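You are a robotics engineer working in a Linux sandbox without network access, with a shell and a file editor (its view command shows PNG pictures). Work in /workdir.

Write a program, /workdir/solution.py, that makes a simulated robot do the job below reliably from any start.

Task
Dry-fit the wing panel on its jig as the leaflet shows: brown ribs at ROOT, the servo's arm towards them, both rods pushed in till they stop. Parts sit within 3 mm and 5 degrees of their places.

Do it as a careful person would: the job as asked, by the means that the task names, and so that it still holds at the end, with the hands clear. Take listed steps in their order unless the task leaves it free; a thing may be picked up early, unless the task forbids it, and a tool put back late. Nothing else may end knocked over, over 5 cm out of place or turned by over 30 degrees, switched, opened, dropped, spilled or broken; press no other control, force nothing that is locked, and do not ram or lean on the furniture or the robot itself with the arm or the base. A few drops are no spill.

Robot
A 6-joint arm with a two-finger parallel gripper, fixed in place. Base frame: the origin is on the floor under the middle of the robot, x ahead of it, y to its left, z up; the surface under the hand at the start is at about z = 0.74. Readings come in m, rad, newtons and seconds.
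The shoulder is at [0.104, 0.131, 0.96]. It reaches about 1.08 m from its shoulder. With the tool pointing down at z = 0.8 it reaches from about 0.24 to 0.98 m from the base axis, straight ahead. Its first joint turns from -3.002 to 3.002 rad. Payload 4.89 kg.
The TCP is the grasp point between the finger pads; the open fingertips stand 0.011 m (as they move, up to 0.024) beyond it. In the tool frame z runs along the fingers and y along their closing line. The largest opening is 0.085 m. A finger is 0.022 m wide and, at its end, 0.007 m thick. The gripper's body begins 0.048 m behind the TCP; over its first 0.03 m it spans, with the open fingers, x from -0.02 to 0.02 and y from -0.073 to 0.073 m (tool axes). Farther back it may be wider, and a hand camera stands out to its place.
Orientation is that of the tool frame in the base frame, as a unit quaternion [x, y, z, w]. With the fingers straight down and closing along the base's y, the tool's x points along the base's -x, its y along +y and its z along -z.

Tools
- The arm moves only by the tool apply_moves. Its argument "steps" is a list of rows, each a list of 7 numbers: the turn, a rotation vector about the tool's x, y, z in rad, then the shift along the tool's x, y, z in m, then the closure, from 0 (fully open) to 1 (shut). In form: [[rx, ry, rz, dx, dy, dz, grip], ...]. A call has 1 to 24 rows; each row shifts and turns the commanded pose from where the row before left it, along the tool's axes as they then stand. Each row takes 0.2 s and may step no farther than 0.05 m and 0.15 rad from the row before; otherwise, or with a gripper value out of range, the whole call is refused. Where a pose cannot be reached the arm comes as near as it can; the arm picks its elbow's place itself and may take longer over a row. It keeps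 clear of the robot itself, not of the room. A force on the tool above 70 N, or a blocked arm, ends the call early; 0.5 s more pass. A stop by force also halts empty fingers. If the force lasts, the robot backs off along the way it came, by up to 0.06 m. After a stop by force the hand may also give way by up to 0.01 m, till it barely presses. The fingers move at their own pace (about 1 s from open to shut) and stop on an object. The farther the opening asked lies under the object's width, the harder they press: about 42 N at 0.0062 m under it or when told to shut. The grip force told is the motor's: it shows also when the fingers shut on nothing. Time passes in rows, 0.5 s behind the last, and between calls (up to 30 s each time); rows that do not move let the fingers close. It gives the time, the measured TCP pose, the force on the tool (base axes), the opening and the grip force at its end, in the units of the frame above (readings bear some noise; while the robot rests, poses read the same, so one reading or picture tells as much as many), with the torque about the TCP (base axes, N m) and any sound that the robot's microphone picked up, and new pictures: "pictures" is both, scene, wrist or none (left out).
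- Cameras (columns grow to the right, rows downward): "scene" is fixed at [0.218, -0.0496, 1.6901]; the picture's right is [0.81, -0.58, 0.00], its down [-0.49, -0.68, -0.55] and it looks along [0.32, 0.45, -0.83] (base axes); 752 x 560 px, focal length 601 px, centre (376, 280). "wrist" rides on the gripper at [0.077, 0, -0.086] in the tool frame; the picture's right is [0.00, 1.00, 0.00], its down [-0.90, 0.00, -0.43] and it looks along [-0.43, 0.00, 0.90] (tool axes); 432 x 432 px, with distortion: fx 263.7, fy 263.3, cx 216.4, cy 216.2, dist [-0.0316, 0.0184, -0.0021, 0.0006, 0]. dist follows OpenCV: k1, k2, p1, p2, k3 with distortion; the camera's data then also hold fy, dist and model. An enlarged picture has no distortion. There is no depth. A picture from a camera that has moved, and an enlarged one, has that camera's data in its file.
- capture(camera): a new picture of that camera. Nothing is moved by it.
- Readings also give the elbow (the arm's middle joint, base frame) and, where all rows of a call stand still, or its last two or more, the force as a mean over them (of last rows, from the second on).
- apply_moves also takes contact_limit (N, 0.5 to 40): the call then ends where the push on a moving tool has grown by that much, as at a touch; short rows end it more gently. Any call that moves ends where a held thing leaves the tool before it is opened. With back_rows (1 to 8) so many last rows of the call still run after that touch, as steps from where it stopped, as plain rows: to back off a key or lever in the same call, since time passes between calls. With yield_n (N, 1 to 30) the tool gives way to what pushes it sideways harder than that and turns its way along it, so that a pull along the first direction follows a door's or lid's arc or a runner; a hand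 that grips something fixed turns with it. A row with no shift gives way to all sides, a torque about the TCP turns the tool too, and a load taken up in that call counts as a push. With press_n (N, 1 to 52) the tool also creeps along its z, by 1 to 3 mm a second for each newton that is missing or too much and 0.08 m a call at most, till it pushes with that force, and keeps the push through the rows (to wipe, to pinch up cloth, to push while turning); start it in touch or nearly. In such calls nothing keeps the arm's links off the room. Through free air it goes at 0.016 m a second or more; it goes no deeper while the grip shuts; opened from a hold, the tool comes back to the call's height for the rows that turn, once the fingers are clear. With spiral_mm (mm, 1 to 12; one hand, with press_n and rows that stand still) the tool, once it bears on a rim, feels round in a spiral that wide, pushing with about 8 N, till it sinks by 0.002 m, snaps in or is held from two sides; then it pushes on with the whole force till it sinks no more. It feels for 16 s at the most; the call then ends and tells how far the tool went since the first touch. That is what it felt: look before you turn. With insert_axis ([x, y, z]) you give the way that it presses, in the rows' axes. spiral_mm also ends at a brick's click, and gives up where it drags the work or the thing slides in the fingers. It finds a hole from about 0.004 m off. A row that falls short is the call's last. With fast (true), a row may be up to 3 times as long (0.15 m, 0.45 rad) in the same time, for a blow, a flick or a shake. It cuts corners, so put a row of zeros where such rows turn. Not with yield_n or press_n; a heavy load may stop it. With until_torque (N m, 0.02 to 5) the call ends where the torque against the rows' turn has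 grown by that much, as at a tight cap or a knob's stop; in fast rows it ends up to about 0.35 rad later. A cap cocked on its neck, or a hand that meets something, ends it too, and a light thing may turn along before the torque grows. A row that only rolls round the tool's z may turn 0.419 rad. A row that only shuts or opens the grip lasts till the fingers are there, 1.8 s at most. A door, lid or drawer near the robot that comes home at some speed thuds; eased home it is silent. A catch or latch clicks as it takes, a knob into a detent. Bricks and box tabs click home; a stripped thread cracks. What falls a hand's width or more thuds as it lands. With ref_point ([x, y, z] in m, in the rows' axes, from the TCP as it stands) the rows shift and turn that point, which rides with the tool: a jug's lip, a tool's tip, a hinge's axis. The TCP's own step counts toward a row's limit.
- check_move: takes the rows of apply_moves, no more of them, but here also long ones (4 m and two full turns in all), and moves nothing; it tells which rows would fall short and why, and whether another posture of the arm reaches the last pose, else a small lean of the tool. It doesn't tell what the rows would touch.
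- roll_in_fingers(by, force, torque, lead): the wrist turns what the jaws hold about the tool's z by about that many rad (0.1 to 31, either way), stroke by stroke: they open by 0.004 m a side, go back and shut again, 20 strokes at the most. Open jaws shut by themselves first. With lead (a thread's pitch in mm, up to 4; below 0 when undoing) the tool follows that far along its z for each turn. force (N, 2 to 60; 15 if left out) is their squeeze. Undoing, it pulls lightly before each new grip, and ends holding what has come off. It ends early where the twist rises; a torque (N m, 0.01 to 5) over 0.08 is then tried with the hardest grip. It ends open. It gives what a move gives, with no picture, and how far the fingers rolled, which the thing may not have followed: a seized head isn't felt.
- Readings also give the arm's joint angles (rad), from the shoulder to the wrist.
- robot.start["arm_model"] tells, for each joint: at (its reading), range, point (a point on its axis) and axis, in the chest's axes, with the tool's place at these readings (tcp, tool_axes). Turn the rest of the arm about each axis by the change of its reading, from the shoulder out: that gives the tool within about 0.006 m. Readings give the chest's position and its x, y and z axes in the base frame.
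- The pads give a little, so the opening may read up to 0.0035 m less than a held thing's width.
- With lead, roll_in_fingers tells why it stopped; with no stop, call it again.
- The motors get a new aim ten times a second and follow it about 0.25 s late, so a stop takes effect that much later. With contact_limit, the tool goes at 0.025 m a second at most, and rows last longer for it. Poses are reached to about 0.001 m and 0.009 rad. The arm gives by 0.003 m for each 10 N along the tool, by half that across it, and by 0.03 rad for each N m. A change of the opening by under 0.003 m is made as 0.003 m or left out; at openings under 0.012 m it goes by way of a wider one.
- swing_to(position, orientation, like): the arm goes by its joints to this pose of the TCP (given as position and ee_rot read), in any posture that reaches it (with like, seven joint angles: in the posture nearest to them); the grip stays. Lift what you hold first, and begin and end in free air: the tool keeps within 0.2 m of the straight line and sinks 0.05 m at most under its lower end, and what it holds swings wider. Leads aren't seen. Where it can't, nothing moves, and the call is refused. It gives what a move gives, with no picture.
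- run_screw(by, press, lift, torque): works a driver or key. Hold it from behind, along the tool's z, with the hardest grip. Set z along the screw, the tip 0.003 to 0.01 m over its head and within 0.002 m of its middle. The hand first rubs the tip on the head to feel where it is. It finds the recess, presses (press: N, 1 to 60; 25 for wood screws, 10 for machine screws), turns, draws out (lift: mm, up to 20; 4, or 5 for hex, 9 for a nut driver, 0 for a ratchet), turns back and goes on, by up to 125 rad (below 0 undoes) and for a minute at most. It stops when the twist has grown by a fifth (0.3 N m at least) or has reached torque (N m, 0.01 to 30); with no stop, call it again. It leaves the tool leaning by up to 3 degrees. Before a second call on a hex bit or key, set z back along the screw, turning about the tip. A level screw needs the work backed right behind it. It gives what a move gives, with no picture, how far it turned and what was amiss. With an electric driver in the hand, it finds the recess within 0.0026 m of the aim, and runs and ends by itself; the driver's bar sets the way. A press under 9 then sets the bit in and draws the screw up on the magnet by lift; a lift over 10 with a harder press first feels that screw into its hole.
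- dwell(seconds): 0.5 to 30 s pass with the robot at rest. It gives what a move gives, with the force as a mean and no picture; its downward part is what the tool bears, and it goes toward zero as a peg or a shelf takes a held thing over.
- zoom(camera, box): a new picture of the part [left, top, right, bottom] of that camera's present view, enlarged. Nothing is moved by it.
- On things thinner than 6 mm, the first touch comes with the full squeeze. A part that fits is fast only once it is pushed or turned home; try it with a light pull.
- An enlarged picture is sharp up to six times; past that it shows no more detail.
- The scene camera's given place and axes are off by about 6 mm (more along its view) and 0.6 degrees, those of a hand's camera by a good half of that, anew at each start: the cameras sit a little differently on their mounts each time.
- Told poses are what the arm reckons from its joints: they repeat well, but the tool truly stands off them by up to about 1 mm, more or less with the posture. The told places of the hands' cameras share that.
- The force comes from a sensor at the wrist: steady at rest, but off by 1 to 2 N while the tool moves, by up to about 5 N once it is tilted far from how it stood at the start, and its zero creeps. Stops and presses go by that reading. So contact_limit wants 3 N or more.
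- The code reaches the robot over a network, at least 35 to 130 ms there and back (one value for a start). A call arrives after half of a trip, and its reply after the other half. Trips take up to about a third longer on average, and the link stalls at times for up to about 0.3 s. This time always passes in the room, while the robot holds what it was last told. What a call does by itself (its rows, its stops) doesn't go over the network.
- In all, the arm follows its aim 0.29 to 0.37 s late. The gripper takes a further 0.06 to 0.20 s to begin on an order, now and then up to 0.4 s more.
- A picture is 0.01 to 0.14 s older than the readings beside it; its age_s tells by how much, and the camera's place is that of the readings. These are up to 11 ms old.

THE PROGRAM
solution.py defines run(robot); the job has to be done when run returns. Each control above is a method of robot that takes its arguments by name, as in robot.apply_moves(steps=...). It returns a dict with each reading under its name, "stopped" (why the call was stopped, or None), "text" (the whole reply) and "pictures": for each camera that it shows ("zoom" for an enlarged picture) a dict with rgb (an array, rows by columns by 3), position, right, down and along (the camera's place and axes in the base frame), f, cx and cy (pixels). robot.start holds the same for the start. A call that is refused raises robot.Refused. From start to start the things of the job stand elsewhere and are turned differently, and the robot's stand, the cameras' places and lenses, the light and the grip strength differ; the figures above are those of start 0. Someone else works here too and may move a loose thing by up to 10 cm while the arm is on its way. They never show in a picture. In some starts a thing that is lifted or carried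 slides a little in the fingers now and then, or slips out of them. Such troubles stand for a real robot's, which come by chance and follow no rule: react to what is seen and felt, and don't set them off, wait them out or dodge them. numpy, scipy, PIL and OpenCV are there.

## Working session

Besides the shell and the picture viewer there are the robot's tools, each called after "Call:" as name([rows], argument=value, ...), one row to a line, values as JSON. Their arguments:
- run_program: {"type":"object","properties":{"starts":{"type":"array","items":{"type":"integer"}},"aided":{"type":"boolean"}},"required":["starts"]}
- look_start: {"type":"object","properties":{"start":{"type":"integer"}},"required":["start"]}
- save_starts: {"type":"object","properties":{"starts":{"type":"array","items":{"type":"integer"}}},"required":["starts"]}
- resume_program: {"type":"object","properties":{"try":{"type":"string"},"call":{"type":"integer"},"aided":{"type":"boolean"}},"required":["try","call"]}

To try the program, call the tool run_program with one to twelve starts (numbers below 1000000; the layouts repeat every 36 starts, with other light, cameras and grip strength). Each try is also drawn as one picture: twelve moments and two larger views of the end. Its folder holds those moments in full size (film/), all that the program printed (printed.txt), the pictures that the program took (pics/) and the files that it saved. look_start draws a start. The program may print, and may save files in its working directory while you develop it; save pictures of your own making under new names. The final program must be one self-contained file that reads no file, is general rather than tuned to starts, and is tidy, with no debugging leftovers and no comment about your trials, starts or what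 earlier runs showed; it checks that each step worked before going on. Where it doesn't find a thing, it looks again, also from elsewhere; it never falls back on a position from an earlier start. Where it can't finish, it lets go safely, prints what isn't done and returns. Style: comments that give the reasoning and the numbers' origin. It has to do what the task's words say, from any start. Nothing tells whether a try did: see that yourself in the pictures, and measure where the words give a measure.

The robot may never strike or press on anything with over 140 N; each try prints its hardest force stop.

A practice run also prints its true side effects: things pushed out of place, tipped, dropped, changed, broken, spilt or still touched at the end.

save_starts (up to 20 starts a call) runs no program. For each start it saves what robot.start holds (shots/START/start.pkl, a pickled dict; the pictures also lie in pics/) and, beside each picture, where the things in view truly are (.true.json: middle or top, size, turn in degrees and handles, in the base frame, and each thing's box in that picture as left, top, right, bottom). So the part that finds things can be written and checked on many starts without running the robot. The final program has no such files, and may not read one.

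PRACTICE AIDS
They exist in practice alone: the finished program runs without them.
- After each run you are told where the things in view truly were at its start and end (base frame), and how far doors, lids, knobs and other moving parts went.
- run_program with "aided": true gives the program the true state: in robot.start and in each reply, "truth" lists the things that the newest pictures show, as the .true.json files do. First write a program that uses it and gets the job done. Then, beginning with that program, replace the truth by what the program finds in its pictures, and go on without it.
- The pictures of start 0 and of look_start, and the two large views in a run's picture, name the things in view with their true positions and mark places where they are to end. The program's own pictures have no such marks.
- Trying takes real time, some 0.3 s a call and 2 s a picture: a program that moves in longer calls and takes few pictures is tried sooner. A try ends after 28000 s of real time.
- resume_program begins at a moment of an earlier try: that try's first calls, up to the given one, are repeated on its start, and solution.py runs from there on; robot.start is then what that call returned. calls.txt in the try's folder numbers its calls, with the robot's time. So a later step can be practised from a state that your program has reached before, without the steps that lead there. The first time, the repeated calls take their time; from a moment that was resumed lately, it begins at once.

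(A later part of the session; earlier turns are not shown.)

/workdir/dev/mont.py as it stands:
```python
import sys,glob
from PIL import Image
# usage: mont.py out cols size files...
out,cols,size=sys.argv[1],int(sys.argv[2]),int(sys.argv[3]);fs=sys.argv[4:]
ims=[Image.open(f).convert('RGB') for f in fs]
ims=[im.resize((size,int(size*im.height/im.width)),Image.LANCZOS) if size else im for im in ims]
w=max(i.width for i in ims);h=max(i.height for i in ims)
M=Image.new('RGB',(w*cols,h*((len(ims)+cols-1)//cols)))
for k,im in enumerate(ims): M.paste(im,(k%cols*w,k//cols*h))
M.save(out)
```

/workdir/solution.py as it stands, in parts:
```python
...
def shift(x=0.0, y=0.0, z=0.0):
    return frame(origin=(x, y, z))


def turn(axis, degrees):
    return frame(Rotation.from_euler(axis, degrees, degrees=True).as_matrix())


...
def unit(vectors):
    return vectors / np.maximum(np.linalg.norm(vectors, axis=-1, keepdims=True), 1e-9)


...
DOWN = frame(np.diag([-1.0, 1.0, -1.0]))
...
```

Call:
run_program(starts=[0,17,8,1])

```text
start 0: the program ran to its end; ended at 86 s after 101 calls; force stops 0; side effects: none; picture: runs/010_start0/film.png
truly, at the start (base frame, m): tip plate middle [0.569, 0.722, 0.766], turned -90.0 degrees; pale rib middle [0.569, 0.867, 0.762], turned -90.0 degrees; pale rib middle [0.569, 0.838, 0.762], turned -90.0 degrees; pale rib middle [0.569, 0.78, 0.762], turned -90.0 degrees; pale rib middle [0.569, 0.751, 0.762], turned -90.0 degrees; pale rib middle [0.569, 0.664, 0.762], turned -90.0 degrees; root rib middle [0.569, 0.809, 0.762], turned -90.0 degrees; root rib middle [0.569, 0.693, 0.762], turned -90.0 degrees; slotted spar middle [0.583, 0.221, 0.742], turned -9.0 degrees; slotted spar middle [0.704, 0.074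, 0.756], turned -1.0 degrees; leading edge strip middle [0.644, 0.136, 0.76], turned 0.0 degrees; trailing edge strip middle [0.644, 0.105, 0.758], turned 0.0 degrees; top spar middle [0.563, -0.032, 0.743], turned -173.0 degrees; top spar middle [0.644, 0.043, 0.755], turned 0.0 degrees; wing joiner rod middle [0.717, 0.325, 0.764], turned -90.0 degrees; locating rod middle [0.751, 0.325, 0.763], turned -90.0 degrees
truly, at the end (base frame, m): tip plate middle [0.569, 0.722, 0.766], turned -90.0 degrees; pale rib middle [0.569, 0.867, 0.762], turned -90.0 degrees; pale rib middle [0.569, 0.838, 0.762], turned -90.0 degrees; pale rib middle [0.569, 0.78, 0.762], turned -90.0 degrees; pale rib middle [0.569, 0.751, 0.762], turned -90.0 degrees; pale rib middle [0.569, 0.664, 0.762], turned -90.0 degrees; root rib middle [0.569, 0.809, 0.762], turned -90.0 degrees; root rib middle [0.569, 0.693, 0.762], turned -90.0 degrees; slotted spar middle [0.583, 0.221, 0.742], turned -9.0 degrees; slotted spar middle [0.704, 0.074, 0.756], turned -1.0 degrees; leading edge strip middle [0.644, 0.136, 0.76], turned 0.0 degrees; trailing edge strip middle [0.644, 0.105, 0.758], turned 0.0 degrees; top spar middle [0.563, -0.032, 0.743], turned -173.0 degrees; top spar middle [0.644, 0.043, 0.755], turned 0.0 degrees; wing joiner rod middle [0.717, 0.325, 0.764], turned -90.0 degrees; locating rod middle [0.751, 0.325, 0.763], turned -90.0 degrees

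start 17: the program ran to its end; ended at 22 s after 26 calls; force stops 0; side effects: none; picture: runs/010_start17/film.png
truly, at the start (base frame, m): tip plate middle [0.569, 0.622, 0.766], turned -90.0 degrees; pale rib middle [0.569, 0.767, 0.762], turned -90.0 degrees; pale rib middle [0.569, 0.738, 0.762], turned -90.0 degrees; pale rib middle [0.569, 0.68, 0.762], turned -90.0 degrees; pale rib middle [0.569, 0.651, 0.762], turned -90.0 degrees; pale rib middle [0.569, 0.564, 0.762], turned -90.0 degrees; root rib middle [0.569, 0.709, 0.762], turned -90.0 degrees; root rib middle [0.569, 0.593, 0.762], turned -90.0 degrees; slotted spar middle [0.62, 0.137, 0.742], turned 3.0 degrees; slotted spar middle [0.644, 0.067, 0.759], turned 0.0 degrees; leading edge strip middle [0.644, 0.036, 0.76], turned 0.0 degrees; trailing edge strip middle [0.644, 0.005, 0.758], turned 0.0 degrees; top spar middle [0.644, -0.026, 0.755], turned 0.0 degrees; top spar middle [0.644, -0.057, 0.755], turned 0.0 degrees; wing joiner rod middle [0.717, 0.225, 0.764], turned -90.0 degrees; locating rod middle [0.751, 0.225, 0.763], turned -90.0 degrees
truly, at the end (base frame, m): tip plate middle [0.569, 0.622, 0.766], turned -90.0 degrees; pale rib middle [0.569, 0.767, 0.762], turned -90.0 degrees; pale rib middle [0.569, 0.738, 0.762], turned -90.0 degrees; pale rib middle [0.569, 0.68, 0.762], turned -90.0 degrees; pale rib middle [0.569, 0.651, 0.762], turned -90.0 degrees; pale rib middle [0.569, 0.564, 0.762], turned -90.0 degrees; root rib middle [0.569, 0.709, 0.762], turned -90.0 degrees; root rib middle [0.569, 0.593, 0.762], turned -90.0 degrees; slotted spar middle [0.62, 0.137, 0.742], turned 3.0 degrees; slotted spar middle [0.644, 0.067, 0.759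], turned 0.0 degrees; leading edge strip middle [0.644, 0.036, 0.76], turned 0.0 degrees; trailing edge strip middle [0.644, 0.005, 0.758], turned 0.0 degrees; top spar middle [0.644, -0.026, 0.755], turned 0.0 degrees; top spar middle [0.644, -0.057, 0.755], turned 0.0 degrees; wing joiner rod middle [0.717, 0.225, 0.764], turned -90.0 degrees; locating rod middle [0.751, 0.225, 0.763], turned -90.0 degrees

start 8: the program ran to its end; ended at 20 s after 25 calls; force stops 0; side effects: none; picture: runs/010_start8/film.png
truly, at the start (base frame, m): tip plate middle [0.569, 0.622, 0.766], turned -90.0 degrees; pale rib middle [0.569, 0.767, 0.762], turned -90.0 degrees; pale rib middle [0.569, 0.738, 0.762], turned -90.0 degrees; pale rib middle [0.569, 0.68, 0.762], turned -90.0 degrees; pale rib middle [0.569, 0.651, 0.762], turned -90.0 degrees; pale rib middle [0.569, 0.564, 0.762], turned -90.0 degrees; root rib middle [0.569, 0.709, 0.762], turned -90.0 degrees; root rib middle [0.569, 0.593, 0.762], turned -90.0 degrees; slotted spar middle [0.798, 0.109, 0.758], turned -7.0 degrees; slotted spar middle [0.644, 0.067, 0.759], turned 0.0 degrees; leading edge strip middle [0.644, 0.036, 0.76], turned 0.0 degrees; trailing edge strip middle [0.644, 0.005, 0.758], turned 0.0 degrees; top spar middle [0.571, -0.054, 0.752], turned -177.0 degrees; top spar middle [0.569, -0.095, 0.743], turned -4.0 degrees; wing joiner rod middle [0.717, 0.225, 0.764], turned -90.0 degrees; locating rod middle [0.751, 0.225, 0.763], turned -90.0 degrees
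truly, at the end (base frame, m): tip plate middle [0.569, 0.622, 0.766], turned -90.0 degrees; pale rib middle [0.569, 0.767, 0.762], turned -90.0 degrees; pale rib middle [0.569, 0.738, 0.762], turned -90.0 degrees; pale rib middle [0.569, 0.68, 0.762], turned -90.0 degrees; pale rib middle [0.569, 0.651, 0.762], turned -90.0 degrees; pale rib middle [0.569, 0.564, 0.762], turned -90.0 degrees; root rib middle [0.569, 0.709, 0.762], turned -90.0 degrees; root rib middle [0.569, 0.593, 0.762], turned -90.0 degrees; slotted spar middle [0.798, 0.109, 0.758], turned -7.0 degrees; slotted spar middle [0.644, 0.067, 0.759], turned 0.0 degrees; leading edge strip middle [0.644, 0.036, 0.76], turned 0.0 degrees; trailing edge strip middle [0.644, 0.005, 0.758], turned 0.0 degrees; top spar middle [0.571, -0.054, 0.752], turned -177.0 degrees; top spar middle [0.569, -0.095, 0.743], turned -4.0 degrees; wing joiner rod middle [0.717, 0.225, 0.764], turned -90.0 degrees; locating rod middle [0.751, 0.225, 0.763], turned -90.0 degrees

start 1: the program ran to its end; ended at 21 s after 25 calls; force stops 1, the hardest at 86 N; side effects: none; picture: runs/010_start1/film.png
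truly, at the start (base frame, m): tip plate middle [0.619, 0.421, 0.766], turned -90.0 degrees; pale rib middle [0.619, 0.566, 0.762], turned -90.0 degrees; pale rib middle [0.619, 0.537, 0.762], turned -90.0 degrees; pale rib middle [0.619, 0.479, 0.762], turned -90.0 degrees; pale rib middle [0.619, 0.45, 0.762], turned -90.0 degrees; pale rib middle [0.619, 0.363, 0.762], turned -90.0 degrees; root rib middle [0.619, 0.508, 0.762], turned -90.0 degrees; root rib middle [0.619, 0.392, 0.762], turned -90.0 degrees; slotted spar middle [0.603, -0.072, 0.747], turned 2.0 degrees; slotted spar middle [0.694, -0.133, 0.759], turned 0.0 degrees; leading edge strip middle [0.694, -0.164, 0.76], turned 0.0 degrees; trailing edge strip middle [0.694, -0.195, 0.758], turned 0.0 degrees; top spar middle [0.694, -0.226, 0.755], turned 0.0 degrees; top spar middle [0.613, -0.304, 0.743], turned 161.0 degrees; wing joiner rod middle [0.767, 0.025, 0.764], turned -90.0 degrees; locating rod middle [0.801, 0.025, 0.763], turned -90.0 degrees
truly, at the end (base frame, m): tip plate middle [0.619, 0.421, 0.766], turned -90.0 degrees; pale rib middle [0.619, 0.566, 0.762], turned -90.0 degrees; pale rib middle [0.619, 0.537, 0.762], turned -90.0 degrees; pale rib middle [0.619, 0.479, 0.762], turned -90.0 degrees; pale rib middle [0.619, 0.45, 0.762], turned -90.0 degrees; pale rib middle [0.619, 0.363, 0.762], turned -90.0 degrees; root rib middle [0.619, 0.508, 0.762], turned -90.0 degrees; root rib middle [0.619, 0.392, 0.762], turned -90.0 degrees; slotted spar middle [0.603, -0.072, 0.747], turned 2.0 degrees; slotted spar middle [0.694, -0.133, 0.759], turned 0.0 degrees; leading edge strip middle [0.694, -0.164, 0.76], turned 0.0 degrees; trailing edge strip middle [0.694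, -0.195, 0.758], turned 0.0 degrees; top spar middle [0.694, -0.226, 0.755], turned 0.0 degrees; top spar middle [0.613, -0.304, 0.743], turned 161.0 degrees; wing joiner rod middle [0.767, 0.025, 0.764], turned -90.0 degrees; locating rod middle [0.801, 0.025, 0.763], turned -90.0 degrees
```

```bash
cd /workdir; ls runs | tail -4; cat runs/010*/log.txt | cut -c1-700
```

```text
010_start0
010_start1
010_start17
010_start8
-500 None [ 579.3 -500.1 1040.1] [-0.955, 0.543, 0.0, 1.133, 1.67, 1.569, 0.618]
-322 None [ 580.1 -321.9 1040.2] [-0.775, 0.272, 0.0, 1.524, 1.798, 1.573, 0.796]
-144 None [ 579.9 -144.2 1040. ] [-0.52, 0.103, 0.0, 1.728, 1.833, 1.573, 1.051]
34 None [ 579.7   33.7 1039.8] [-0.194, 0.058, 0.0, 1.777, 1.836, 1.573, 1.377]
212 None [ 580.3  212.2 1040.2] [0.147, 0.157, 0.0, 1.667, 1.822, 1.573, 1.717]
390 None [ 580.1  390.1 1041.2] [0.433, 0.363, 0.0, 1.398, 1.759, 1.566, 2.005]
568 None [ 579.4  567.7 1040.5] [0.653, 0.675, 0.0, 0.92, 1.595, 1.566, 2.225]
746 None [ 457.9  745.9 1040.5] [0.922, 0.97, 0.0, 0.387, 1.361, 1.573, 2.494]
{'stopped': None, 'text': 'would fall short: row 1 (row 1: joint 3 at its end (1 is at the shoulder); short by 0.086 m and 0.0 rad; no clear posture reaches the last pose from here)', 'would fall short': 'row 1 (row 1: joint 3 at its end (1 is at the shoulder); short by 0.086 m and 0.0 rad; no clear posture reaches the last pose from here)'}
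{'stopped': None, 'text': 'would fall short: row 1 (row 1: joint 3 at its end (1 is at the shoulder); short by 0.031 m and 0.035 rad; no clear posture reaches the last pose from here)', 'would fall short': 'row 1 (row 1: joint 3 at its end (1 is at the shoulder); short by 0.031 m and 0.035 rad; no clear posture reaches the last pose from here)'}
{'stopped': None, 'text': 'would fall short: row 1 (row 1: joint 3 at its end (1 is at the shoulder); short by 0.02 m and 0.035 rad; no clear posture reaches the last pose from here)', 'would fall short': 'row 1 (row 1: joint 3 at its end (1 is at the shoulder); short by 0.02 m and 0.035 rad; no clear posture reaches the last pose from here)'}
{'stopped': None, 'text': 'would fall short: row 1 (row 1: joint 3 at its end (1 is at the shoulder); short by 0.016 m and 0.017 rad; no clear posture reaches the last pose from here; it does with the tool turned by [0.436, 0.0, 0.297] rad about the base axes)', 'would fall short': 'row 1 (row 1: joint 3 at its end (1 is at the shoulder); short by 0.016 m and 0.017 rad; no clear posture reaches the last pose from here; it does with the tool turned by [0.436, 0.0, 0.297] rad about the base axes)'}
{'stopped': None, 'text': 'would fall short: row 1 (row 1: joint 3 at its end (1 is at the shoulder); short by 0.009 m and 0.0 rad; no clear posture reaches the last pose from here; it does with the tool turned by [0.471, 0.0, 0.227] rad about the base axes)', 'would fall short': 'row 1 (row 1: joint 3 at its end (1 is at the shoulder); short by 0.009 m and 0.0 rad; no clear posture reaches the last pose from here; it does with the tool turned by [0.471, 0.0, 0.227] rad about the base axes)'}
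85 85.2 stopped in row 12: the force on the tool changed by as much as was asked; the commanded pose now lies on the row's line, as far along as the tool got [4.20609337e+02 4.49429192e+02 1.17947437e-01] 0.3192964880645377 [0.3 0.2 0.6]
  1 more None 0.12824187650414842 [-0.1  0.   2.9]
  up 10 None [ 0.05163305 -0.33021482  8.93642953] [-0.2  0.1 -0.4]
60 60.400000000000006 stopped in row 10: the force on the tool changed by as much as was asked; the commanded pose now lies on the row's line, as far along as the tool got [4.19642017e+02 4.49752672e+02 4.27005104e-01] 0.29893618115772824 [-0.4 -0.2  0.1]
  1 more None 0.43723836750018563 [-0.8 -0.3  2.5]
  up 10 None [ 0.24993536 -0.39138328  8.92243031] [-0.1  0.3 -0.5]
45 45.199999999999996 stopped in row 10: the force on the tool changed by as much as was asked; the commanded pose now lies on the row's line, as far along as the tool got [419.60469754 450.07999196   0.53485136] 0.4403995615803069 [0.4 0.5 1. ]
  1 more None 0.4324946416874127 [ 0.2 -0.3  3.4]
  up 10 None [-0.10491904 -0.64629673  9.48592333] [ 0.2  0.  -0.5]
30 30.4 stopped in row 12: the force on the tool changed by as much as was asked; the commanded pose now lies on the row's line, as far along as the tool got [420.561125   449.1646678    0.58278753] 0.6150108821187814 [ 0.3 -0.3  0.7]
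  1 more None 0.5152565234108124 [-0.1 -0.1  2.8]
  up 10 None [-0.07741802 -0.46859141  9.03385438] [ 0.  -0.3 -0.6]
20 20.400000000000002 stopped in row 12: the force on the tool changed by as much as was asked; the commanded pose now lies on the row's line, as far along as the tool got [420.27593197 449.64386598   0.70930812] 0.740524096681952 [0.5 0.  0.1]
  1 more None 0.7191795817798265 [ 0.1 -0.5  2. ]
  up 10 None [-0.03365461 -0.19938811  8.86037644] [-0.2 -0.2 -0.9]
14 14.5 stopped in row 10: the force on the tool changed by as much as was asked; the commanded pose now lies on the row's line, as far along as the tool got [419.7673919  449.80614399   0.54893287] 0.5087726048999457 [0.2 0.1 0.3]
  1 more None 0.521329763912604 [-0.1  0.   2.7]
  up 10 None [ 0.08288168 -0.62000698  9.4541208 ] [-0.3  0.2 -1. ]
0 0.0 stopped in row 10: the force on the tool changed by as much as was asked; the commanded pose now lies on the row's line, as far along as the tool got [419.8486116  450.16836756   0.54996586] 0.41666911692652775 [ 0.4 -0.2  0.6]
  1 more None 0.4499360606718028 [-0.1 -0.1  2.9]
  up 10 None [ 0.27153069 -0.03306355  9.15389492] [ 0.2  0.  -0.6]
-500 None [ 580.3 -500.3 1040.6] [-0.953, 0.543, 0.0, 1.134, 1.676, 1.567, 0.611]
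-322 None [ 580.  -322.  1039.5] [-0.777, 0.272, 0.0, 1.524, 1.798, 1.569, 0.798]
-144 None [ 580.5 -143.9 1039.4] [-0.518, 0.106, 0.0, 1.724, 1.827, 1.574, 1.054]
34 None [ 579.9   34.4 1039.3] [-0.192, 0.061, 0.0, 1.773, 1.833, 1.574, 1.381]
212 None [ 579.6  212.2 1039.7] [0.145, 0.154, 0.0, 1.669, 1.824, 1.569, 1.71]
390 None [ 579.7  390.5 1039.5] [0.436, 0.365, 0.0, 1.4, 1.763, 1.573, 2.004]
568 None [ 579.9  567.  1039.8] [0.654, 0.674, 0.0, 0.925, 1.6, 1.573, 2.231]
746 stopped in row 4: the force on the tool passed its limit at 86 N (the readings are from after the stop); the commanded pose is now the measured one [ 549.3  612.3 1037.2] [0.702, 0.675, 0.0, 0.941, 1.665, 1.501, 2.306]
-500 None [ 580.4 -499.9 1041.4] [-0.951, 0.543, 0.0, 1.131, 1.672, 1.573, 0.62]
-322 None [ 580.  -321.3 1040.2] [-0.775, 0.272, 0.0, 1.524, 1.798, 1.573, 0.791]
-144 None [ 580.  -144.1 1040. ] [-0.52, 0.103, 0.0, 1.728, 1.833, 1.573, 1.051]
34 None [ 579.6   33.8 1040.4] [-0.194, 0.058, 0.0, 1.775, 1.834, 1.574, 1.379]
212 None [ 579.8  212.2 1040.7] [0.148, 0.155, 0.0, 1.665, 1.82, 1.574, 1.721]
390 None [ 579.1  389.9 1041.4] [0.436, 0.36, 0.0, 1.403, 1.766, 1.571, 2.0]
568 None [ 579.   568.  1040.9] [0.654, 0.677, 0.0, 0.916, 1.59, 1.567, 2.227]
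746 None [ 456.1  745.5 1041.2] [0.923, 0.969, 0.0, 0.391, 1.36, 1.571, 2.489]
-500 None [ 579.8 -500.1 1040.2] [-0.953, 0.539, 0.0, 1.141, 1.684, 1.569, 0.616]
-322 None [ 579.6 -321.5 1040.5] [-0.775, 0.269, 0.0, 1.527, 1.799, 1.569, 0.794]
-144 None [ 580.7 -144.4 1040.6] [-0.524, 0.105, 0.0, 1.723, 1.826, 1.566, 1.054]
34 None [ 580.7   33.7 1040.3] [-0.195, 0.061, 0.0, 1.773, 1.834, 1.571, 1.377]
212 None [ 579.6  211.7 1040.7] [0.147, 0.154, 0.0, 1.667, 1.822, 1.573, 1.717]
390 None [ 579.3  389.5 1041.2] [0.436, 0.361, 0.0, 1.4, 1.761, 1.573, 2.007]
568 None [ 578.7  567.7 1040.5] [0.653, 0.672, 0.0, 0.923, 1.597, 1.564, 2.217]
746 None [ 456.1  745.9 1040.8] [0.922, 0.967, 0.0, 0.394, 1.363, 1.567, 2.487]
```

```bash
cd /workdir; python3 dev/mont.py /tmp/a.png 2 0 runs/010_start1/film/10* $(ls runs/010_start1/pics/*zoom.png | tail -1); cat > dev/reach.py <<'E'
import sys; sys.path.insert(0,'.')
from solution import *
def spare(T):
    w=T[:3,3]-242*T[:3,2]-[60,0,960]
    q=np.arctan2(w[1],w[0])-np.arcsin(127/np.hypot(w[0],w[1]))
    a=np.array([-np.sin(q),np.cos(q),0]); ax=unit(np.cross(a,T[:3,2]))
    if ax@w<0: ax=-ax
    e=w-100*ax-127*a
    return 816.9-np.linalg.norm(e)
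print(spare(shift(569,867,770)@DOWN),spare(shift(569,838,770)@turn('y',-25)@DOWN),spare(shift(550,867,770)@turn('y',-35)@DOWN))
for x in (569,550,530,510):
    for roll in (0,6,10):
        print(x,roll,[int(spare(shift(x,867,780)@turn('x',roll)@turn('y',-p)@DOWN)) for p in (0,10,20,30,40,50)])
E
python3 dev/reach.py
```

```text
-81.9223516926462 -9.092938138968066 -15.80491983122704
569 0 [-82, -61, -43, -28, -19, -16]
569 6 [-60, -40, -23, -11, -4, -5]
569 10 [-46, -26, -11, 0, 3, 1]
550 0 [-73, -52, -34, -20, -11, -8]
550 6 [-50, -31, -15, -3, 2, 2]
550 10 [-36, -17, -2, 7, 11, 8]
530 0 [-63, -43, -26, -12, -4, -1]
530 6 [-40, -21, -6, 4, 10, 9]
530 10 [-26, -7, 6, 15, 19, 16]
510 0 [-53, -34, -18, -5, 3, 5]
510 6 [-31, -12, 2, 12, 17, 16]
510 10 [-16, 1, 14, 23, 27, 23]
```

View /tmp/a.png

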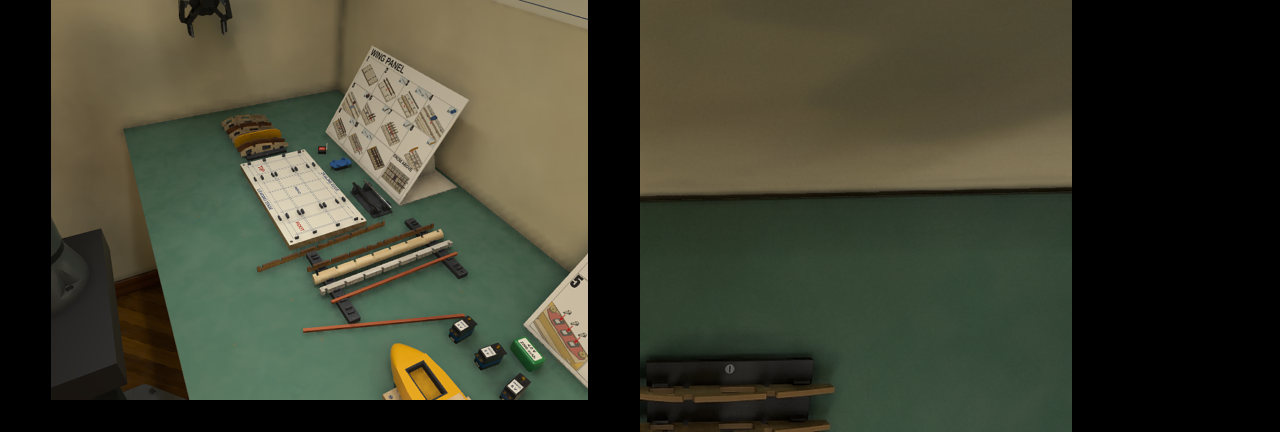

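```bash
cd /workdir && ls && ls src dev && cat src/00_head.py && cat src/10_shapes.py
```

```text
__pycache__
dev
pics
runs
shots
solution.py
src
start0
dev:
ba0.py
ba1.py
build.sh
he0.pkl
lib0.py
meas.py
meas2.py
mont.py
reach.py
t_survey.py

src:
00_head.py
10_shapes.py
20_hand.py
"""Dry-fit the wing panel on its jig, in the order of the leaflet.

Lengths are in mm and poses are 4 x 4 matrices; metres appear only at the robot's controls.
"""
import itertools

import cv2
import numpy as np
from scipy.optimize import least_squares
from scipy.spatial.transform import Rotation


class Trouble(Exception):
    """A step did not work out; the message says what was seen or felt."""


# ---------------------------------------------------------------------------------------------
# Poses
# ---------------------------------------------------------------------------------------------

def frame(axes=np.eye(3), origin=(0, 0, 0)):
    pose = np.eye(4)
    pose[:3, :3], pose[:3, 3] = axes, origin
    return pose


def shift(x=0.0, y=0.0, z=0.0):
    return frame(origin=(x, y, z))


def turn(axis, degrees):
    return frame(Rotation.from_euler(axis, degrees, degrees=True).as_matrix())


def inverse(pose):
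    return frame(pose[:3, :3].T, -pose[:3, :3].T @ pose[:3, 3])


def carry(pose, points):
    """The points, given in the pose's own axes, in the axes that the pose is given in."""
    return np.asarray(points, float) @ pose[:3, :3].T + pose[:3, 3]


def to_vector(pose):
    """A pose as six numbers: its shift (mm) and its rotation vector (rad)."""
    return np.r_[pose[:3, 3], Rotation.from_matrix(pose[:3, :3]).as_rotvec()]


def from_vector(vector):
    return frame(Rotation.from_rotvec(vector[3:]).as_matrix(), vector[:3])


def blend(start, end, share):
    return start @ from_vector(share * to_vector(inverse(start) @ end))


def heading(pose):
    """The direction of the pose's x axis seen from above, in degrees."""
    return np.degrees(np.arctan2(pose[1, 0], pose[0, 0]))


def unit(vectors):
    return vectors / np.maximum(np.linalg.norm(vectors, axis=-1, keepdims=True), 1e-9)


def wrap(degrees):
    return (degrees + 180) % 360 - 180


# The tool with its fingers straight down, closing along y, and the camera on the -x side.
DOWN = frame(np.diag([-1.0, 1.0, -1.0]))


# ---------------------------------------------------------------------------------------------
# Solids
# ---------------------------------------------------------------------------------------------

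def box(xs, ys, zs):
    """A cell: eight corners, with x changing slowest and z fastest."""
    return np.array(list(itertools.product(xs, ys, zs)), float)


def slabs(top, bottom, ys):
    """Cells of a plate between two outlines z(x), given as corner lists; it spans ys."""
    cells = []
    breaks = np.unique([x for x, _ in [*top, *bottom]])
    for left, right in zip(breaks, breaks[1:]):
        # Read a hair inside the slab, since an outline may jump at a break.
        cells.append([(x, y, np.interp(inside, *np.transpose(outline)))
                      for x, inside in ((left, left + 1e-6), (right, right - 1e-6))
                      for y in ys for outline in (bottom, top)])
    return list(np.array(cells))


def bar(top, bottom, xs):
    """Cells of a bar along x whose section lies between two outlines z(y)."""
    return [cell.reshape(2, 2, 2, 3).transpose(1, 0, 2, 3).reshape(8, 3)[:, [1, 0, 2]]
            for cell in slabs(top, bottom, xs)]


def notch(middle, width, rim, floor, bevel=(0, 0)):
    """Outline corners of a notch cut from the level rim to the level floor."""
    half, knee = width / 2, rim + np.sign(floor - rim) * bevel[1]
    side = [(half + bevel[0], rim), (half, knee), (half, floor)]
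    return [(middle - x, z) for x, z in side] + [(middle + x, z) for x, z in side[::-1]]


class Solid:
    """A body made of convex six-sided cells, with sample points along its edges."""

    FACES = np.array([(0, 1, 3, 2), (4, 5, 7, 6), (0, 1, 5, 4), (2, 3, 7, 6), (0, 2, 6, 4),
                      (1, 3, 7, 5)])
    EDGES = [(a, a | bit) for a in range(8) for bit in (1, 2, 4) if not a & bit]

    def __init__(self, cells, spacing=3.0):
        self.cells = np.array(cells, float)
        self.corners = self.cells.reshape(-1, 3)
        self.low, self.high = self.corners.min(0), self.corners.max(0)
        self.size, self.middle = self.high - self.low, (self.high + self.low) / 2
        self.extremes = box(*zip(self.low, self.high))
        quads = self.cells[:, self.FACES]
        normals = unit(np.cross(quads[:, :, 2] - quads[:, :, 0], quads[:, :, 3] - quads[:, :, 1]))
        outward = quads.mean(2) - self.cells.mean(1)[:, None]
        self.normals = normals * np.sign((normals * outward).sum(-1, keepdims=True))
        self.offsets = (self.normals * quads.mean(2)).sum(-1)
        self.points, self.tangents = self._edge_samples(spacing)

    def _heights(self, points):
        """Height of each point over each face of each cell."""
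        flat = points @ self.normals.reshape(-1, 3).T - self.offsets.ravel()
        return flat.reshape(len(points), len(self.cells), 6)

    def distance(self, points):
        """Distance from the surface, negative inside (a little short beside edges)."""
        return self._heights(points).max(2).min(1)

    def blocks(self, points, eye):
        """Whether the body stands between each point and the eye."""
        start = self._heights(points)
        rate = self._heights(eye[None]) - start
        crossing = -start / np.where(np.abs(rate) < 1e-9, 1e-9, rate)
        enter = np.where(rate <= -1e-9, crossing, 0).max(2)
        leave = np.where(rate > -1e-9, crossing, 1).min(2)
        return (np.maximum(enter, 0) < np.minimum(leave, 1)).any(1)

    def _edge_samples(self, spacing):
        """Points a hair outside the body's creases; seams between cells are left out."""
        points, tangents = [], []
        for cell, (a, b) in itertools.product(self.cells, self.EDGES):
            length = np.linalg.norm(cell[b] - cell[a])
            if length > 0.9:
                count = int(np.ceil(min(length / spacing + 1, length / 1.2)))
                shares = (np.arange(count) + 0.5) / count
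                points.extend(cell[a] + np.outer(shares, cell[b] - cell[a]))
                tangents.extend([(cell[b] - cell[a]) / length] * count)
        _, first = np.unique(np.round(points, 2) + 0.0, axis=0, return_index=True)
        points, tangents = np.array(points)[first], np.array(tangents)[first]
        # On a flat face just half of a small ring round the point is free of material.
        across = unit(np.cross(tangents, (0.31, 0.52, 0.79)))
        ring = [np.cos(a) * across + np.sin(a) * np.cross(tangents, across)
                for a in np.arange(32) * np.pi / 16]
        free = np.array([self.distance(points + 0.02 * way) > 0 for way in ring])
        crease = (free.sum(0) != 16) & free.any(0)
        outward = unit((free[..., None] * ring).sum(0))
        return (points + 0.02 * outward)[crease], tangents[crease]


# ---------------------------------------------------------------------------------------------
# The kit, as measured in close pictures of it
# ---------------------------------------------------------------------------------------------
# The jig's axes: x from the leading to the trailing edge, y from ROOT to TIP, z up from the
# middle of its top. Every part has its length along x, is gripped across y, and stands on z = 0.

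BOARD = (200, 360, 18)
STATIONS = np.arange(-154, 155, 44)             # y of the ribs, ROOT first
SPAR_LINES = (-32, 28)                          # x of the two spars
LEADING_LINE, TRAILING_LINE = -77, 77.5         # x of the edge strips' middles
STRIP_END = 164                                 # half the length of spars and strips
TOP_SPAR_FLOORS = (21.2, 16)                    # z of the ribs' two top notches
ROD_HOLES = ((-18, 13), (45, 9.5))              # x and z of the brown ribs' holes
ROD_LENGTH = 130
SLOT_BEVEL = (1.2, 2)
RIB_BOTTOM = [(-75, 0), *notch(-32, 4.5, 0, 7.2, SLOT_BEVEL), *notch(28, 4.5, 0, 7.2, SLOT_BEVEL),
              (76, 0)]
RIB_TOP = [(-75, 13.5), (-71.5, 16), (-60, 21.5), (-45, 26), (-36.4, 27), (-35.3, 25),
           (-35.3, 21.2), (-28.7, 21.2), (-28.7, 26), (-27.6, 28), (-4, 27), (23.6, 22.8),
           (24.7, 20.8), (24.7, 16), (31.3, 16), (31.3, 19), (32.4, 21), (56, 16), (76, 10)]
PLATE_TOP = [(-75, 18), (-71, 27), (-62, 33), (-44, 36), (36, 36), (62, 32), (72, 25), (76, 16)]


def slotted_spar_solid():
    cuts = sorted([(y, 4.5, 14, 6.8, SLOT_BEVEL) for y in STATIONS] + [(0, 14.6, 14, 10, (0.9, 2))])
    top = [(-STRIP_END, 14), *[corner for cut in cuts for corner in notch(*cut)], (STRIP_END, 14)]
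    return Solid(slabs(top, [(-STRIP_END, 0), (STRIP_END, 0)], (-2, 2)), 5)


def edge_strip_solid(back, front):
    """A strip from two sections: the whole back, and the front that is notched for the ribs."""
    def piece(top, xs):
        return bar(top, [(top[0][0], 0), (top[-1][0], 0)], xs)
    ends = np.sort(np.r_[-STRIP_END, STATIONS - 2.6, STATIONS + 2.6, STRIP_END]).reshape(-1, 2)
    return Solid(piece(back, (-STRIP_END, STRIP_END)) + [c for xs in ends for c in piece(front, xs)], 5)


def tray_solid():
    cells = [box((-27.7, 27.7), (-15.5, 15.5), (0, 3)), box((-32, -27.7), (-7, 7), (0, 3)),
             box((27.7, 32), (-7, 7), (0, 3))]
    for sx, sy in itertools.product((-1, 1), repeat=2):
        cells += [box((15.3 * sx, 18.3 * sx), (6.3 * sy, 12.3 * sy), (3, 8.5)),
                  box((11.8 * sx, 17.8 * sx), (12.3 * sy, 15.3 * sy), (3, 8.5))]
    return Solid(cells)


def servo_solid():
    """The case, and the arm that stands up beside its -y face."""
    return Solid([box((-15, 15), (-12, 12), (0, 11)), box((2, 6), (-15.6, -13.6), (4, 26))])


def rod_solid(diameter):
    """A rod as a 14-sided bar, without the 2 mm of bevel at each end."""
    angles = np.linspace(np.pi, 0, 8) * 0.998 + 0.003
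    top = np.c_[np.cos(angles), 1 + np.sin(angles)] * diameter / 2
    bottom = np.c_[top[:, 0], diameter - top[:, 1]]
    return Solid(bar(top, bottom, (-ROD_LENGTH / 2, ROD_LENGTH / 2)), 5)


def jig_solid():
    """The board with its guide pegs: a pair on each strip at y = +-88, and a stop at each end."""
    cells = [box((-BOARD[0] / 2, BOARD[0] / 2), (-BOARD[1] / 2, BOARD[1] / 2), (-BOARD[2], 0))]
    for x, width in ((LEADING_LINE, 14), (SPAR_LINES[0], 4), (SPAR_LINES[1], 4), (TRAILING_LINE, 13)):
        for sx, sy in itertools.product((-1, 1), repeat=2):
            face = x + sx * (width / 2 + 0.4)
            cells.append(box((face, face + 3.8 * sx), (81 * sy, 95 * sy), (0, 6)))
        cells += [box((x - 4, x + 4), (164.4 * sy, 168.4 * sy), (0, 8)) for sy in (-1, 1)]
    return Solid(cells)


def printed_lines():
    """Points and directions along the parts' outlines that are printed on the jig."""
    long_lines = np.array([-84, -70.2, -33.85, -30.15, 26.15, 29.85, 71.15, 84])
    cross_lines = np.r_[STATIONS - 1.88, STATIONS + 1.88]
    samples = [(x, y, 0, 0, 1, 0) for x in long_lines for y in np.arange(-160, 161, 4)
               if np.abs(cross_lines - y).min() > 3]
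    samples += [(x, y, 0, 1, 0, 0) for y in cross_lines for x in np.arange(-66, 68, 4)
                if np.abs(long_lines - x).min() > 3]
    return np.hsplit(np.array(samples, float), 2)


JIG = jig_solid()
```

```bash
cd /workdir && cat src/20_hand.py && cat dev/build.sh dev/t_survey.py dev/reach.py dev/mont.py
```

```text
# ---------------------------------------------------------------------------------------------
# The hand and its camera
# ---------------------------------------------------------------------------------------------

# The camera's stated mount in the tool's axes: it leans 25.5 degrees towards the fingers.
CAMERA = shift(77, 0, -86) @ turn("y", -25.5) @ turn("z", 90)
FULL_GAP = 85.2
PICTURE_SIZE = 432


def fingertip(gap):
    """How far the fingertips stand beyond the TCP: they swing on links of 57 mm."""
    return 24 - 57 + np.sqrt(57 ** 2 - (gap / 2 - 6) ** 2)


def gripper_solid(gap):
    """Fingers, links, body and camera in the tool's axes, a little too large."""
    tip, half = fingertip(gap), gap / 2
    cells = [box((-38, 38), (-45, 45), (-130, -62)), box((-20, 20), (-60, 60), (-62, -46)),
             box((62, 100), (-20, 20), (-125, -92))]
    for side in (-1, 1):
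        levels = [(tip, 11, half, half + 7), (tip - 18, 11, half, half + 8),
                  (tip - 38, 11.5, half, half + 16), (tip - 46, 18, half + 2, half + 30),
                  (-46, 20, 3, 62 + half / 4)]
        for lower, upper in zip(levels, levels[1:]):
            cells.append([(sx * level[1], side * level[2 + k], level[0])
                          for sx in (-1, 1) for k in (0, 1) for level in (upper, lower)])
    return Solid(cells, 4)


class Picture:
    """A wrist picture with the camera's geometry. Its hand pose comes from the camera's data,
    which are ten times finer than the pose readings."""

    def __init__(self, data, hand):
        self.owner, self.gap = hand, hand.gap
        self.rgb = np.asarray(data["rgb"], np.float32)
        left, _, right = np.linalg.svd(np.transpose([data["right"], data["down"], data["along"]]))
        self.told = frame(left @ right, 1000 * np.asarray(data["position"]))
        self.hand = self.told @ inverse(CAMERA)
        self.focal = np.array([data["f"], data.get("fy", data["f"])])
        self.centre = np.array([data["cx"], data["cy"]])
        self.distortion = data.get("dist", (0, 0, 0, 0, 0))

    @property
    def camera(self):
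        return self.told @ self.owner.mount_error

    def project(self, points, camera=None):
        local = carry(inverse(self.camera if camera is None else camera), points)
        x, y = np.moveaxis(np.clip(local[..., :2] / np.maximum(local[..., 2:], 1), -1.5, 1.5), -1, 0)
        k1, k2, p1, p2, _ = self.distortion
        r2 = x * x + y * y
        radial = 1 + k1 * r2 + k2 * r2 * r2
        return self.centre + self.focal * np.stack(
            [x * radial + 2 * p1 * x * y + p2 * (r2 + 2 * x * x),
             y * radial + 2 * p2 * x * y + p1 * (r2 + 2 * y * y)], -1)

    def colours(self, pixels):
        """Colours at a two-dimensional array of pixel positions."""
        return cv2.remap(self.rgb, pixels.astype(np.float32), None, cv2.INTER_LINEAR,
                         borderMode=cv2.BORDER_REPLICATE)

    def sees(self, points, bodies=()):
        """Whether points are in the picture and hidden neither by the gripper nor by bodies,
        which are pairs of a solid and its pose."""
        pixels = self.project(points)
        seen = ((pixels > 2) & (pixels < PICTURE_SIZE - 3)).all(-1)
        for solid, pose in [(self.owner.gripper(self.gap), self.hand), *bodies]:
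            back = inverse(pose)
            seen[seen] = ~solid.blocks(carry(back, points[seen]), carry(back, self.camera[:3, 3]))
        return seen


class Hand:
    """Moves the tool through poses in the base frame and takes the wrist pictures."""

    def __init__(self, robot):
        self.robot, self.reading = robot, robot.start
        self.mount_error = np.eye(4)
        self.closure = 0.0
        self.aim = self.pose            # what the robot's commanded pose is believed to be
        self._grippers = {}

    @property
    def pose(self):
        return frame(Rotation.from_quat(self.reading["ee_rot"]).as_matrix(),
                     1000 * np.asarray(self.reading["position"]))

    @property
    def gap(self):
        return 1000 * self.reading["finger_gap"]

    @property
    def force(self):
        return np.array(self.reading["force"], float)

    def gripper(self, gap):
        gap = round(gap)
        if gap not in self._grippers:
            self._grippers[gap] = gripper_solid(gap)
        return self._grippers[gap]

    def _rows(self, poses, stride, swing):
        rows, last = [], self.aim
        for pose in poses:
            whole = to_vector(inverse(last) @ pose)
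            count = max(1, int(np.ceil(max(np.linalg.norm(whole[:3]) / stride,
                                           np.linalg.norm(whole[3:]) / swing))))
            for k in range(count):
                axes = Rotation.from_rotvec(whole[3:] * k / count).as_matrix()
                rows.append([*(whole[3:] / count).tolist(),
                             *(axes.T @ whole[:3] / count / 1000).tolist(), self.closure])
            last = pose
        return rows

    def move(self, *poses, stride=40, swing=0.14, **options):
        """Goes through the poses, by stride mm and swing rad a row at most, and comes to rest.
        Returns why the robot stopped short, or None."""
        rows = self._rows(poses, stride, swing) + [[0.0] * 6 + [self.closure]]
        for first in range(0, len(rows), 24):
            self.reading = self.robot.apply_moves(steps=rows[first:first + 24], **options)
            if self.reading["stopped"]:
                self.aim = self.pose
                return self.reading["stopped"]
        # Poses are reached to 1 mm and 0.009 rad. More means that the arm fell short, and the
        # rest is scatter round the commanded pose, which readings therefore correct only in part.
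        miss = to_vector(inverse(poses[-1]) @ self.pose)
        short = np.linalg.norm(miss[:3]) > 6 or np.linalg.norm(miss[3:]) > 0.04
        self.aim = blend(poses[-1], self.pose, 1 if short else 0.5)
        return "out of reach" if short else None

    def open_to(self, gap):
        self.closure = float(np.clip(1 - gap / FULL_GAP, 0, 1))
        self.reading = self.robot.apply_moves(steps=[[0.0] * 6 + [self.closure]])

    def picture(self):
        return Picture(self.robot.capture(camera="wrist")["pictures"]["wrist"], self)

    def enlarged(self, left, top, size):
        left, top = np.clip([left, top], 0, PICTURE_SIZE - size)
        area = [float(v) for v in (left, top, left + size, top + size)]
        return Picture(self.robot.zoom(camera="wrist", box=area)["pictures"]["zoom"], self)


#!/bin/bash
# build.sh [extra files...]: concatenates src/*.py (+ extras) into solution.py
cd /workdir; cat src/[0-9]*.py "$@" > solution.py; python3 -m py_compile solution.py
import pickle,time
def log(*a):
    with open('log.txt','a') as f: print(*a,file=f)
def run(robot):
    h=Hand(robot); p=h.pose
    h.move(shift(z=max(0,1050-p[2,3]))@p)
    for y in np.arange(-500,751,178):
        x=min(580,60+np.sqrt(845**2-y*y))
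        s=h.move(shift(x,y,1040)@turn('z',-90)@DOWN)
        log(y,s,h.pose[:3,3],h.reading['joint angles'])
        h.enlarged(0,0,216);h.enlarged(216,0,216)
    if abs(robot.start['position'][0]-0.6194)<1e-3:
        h.move(shift(420,450,900)@DOWN)
        for tgt in [shift(569,867,770)@DOWN,shift(569,867,770)@turn('y',-30)@DOWN,shift(569,867,770)@turn('y',-40)@DOWN,shift(550,867,770)@turn('y',-35)@DOWN,shift(569,838,770)@turn('y',-25)@DOWN]:
            r=robot.check_move(steps=h._rows([tgt],1e4,10)); log({k:v for k,v in r.items() if k!='pictures'})
        for g in [85,60,45,30,20,14,0]:
            h.open_to(g); top=740+fingertip(g)
            h.move(shift(420,450,top+6)@DOWN); h.picture(); f0=h.force
            s=h.move(shift(420,450,top-5)@DOWN,stride=.7,contact_limit=3); p=h.picture()
            log(g,h.gap,s,p.hand[:3,3]-[0,0,top],h.pose[2,3]-top,h.force-f0)
            a=h.aim; s=h.move(shift(z=-1)@a); log('  1 more',s,h.picture().hand[2,3]-top,h.force-f0)
            s=h.move(shift(z=10)@a); log('  up 10',s,(h.picture().hand-a)[:3,3],h.force-f0)
            h.move(shift(420,450,790)@DOWN)
import sys; sys.path.insert(0,'.')
from solution import *
def spare(T):
    w=T[:3,3]-242*T[:3,2]-[60,0,960]
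    q=np.arctan2(w[1],w[0])-np.arcsin(127/np.hypot(w[0],w[1]))
    a=np.array([-np.sin(q),np.cos(q),0]); ax=unit(np.cross(a,T[:3,2]))
    if ax@w<0: ax=-ax
    e=w-100*ax-127*a
    return 816.9-np.linalg.norm(e)
print(spare(shift(569,867,770)@DOWN),spare(shift(569,838,770)@turn('y',-25)@DOWN),spare(shift(550,867,770)@turn('y',-35)@DOWN))
for x in (569,550,530,510):
    for roll in (0,6,10):
        print(x,roll,[int(spare(shift(x,867,780)@turn('x',roll)@turn('y',-p)@DOWN)) for p in (0,10,20,30,40,50)])
import sys,glob
from PIL import Image
# usage: mont.py out cols size files...
out,cols,size=sys.argv[1],int(sys.argv[2]),int(sys.argv[3]);fs=sys.argv[4:]
ims=[Image.open(f).convert('RGB') for f in fs]
ims=[im.resize((size,int(size*im.height/im.width)),Image.LANCZOS) if size else im for im in ims]
w=max(i.width for i in ims);h=max(i.height for i in ims)
M=Image.new('RGB',(w*cols,h*((len(ims)+cols-1)//cols)))
for k,im in enumerate(ims): M.paste(im,(k%cols*w,k//cols*h))
M.save(out)
```

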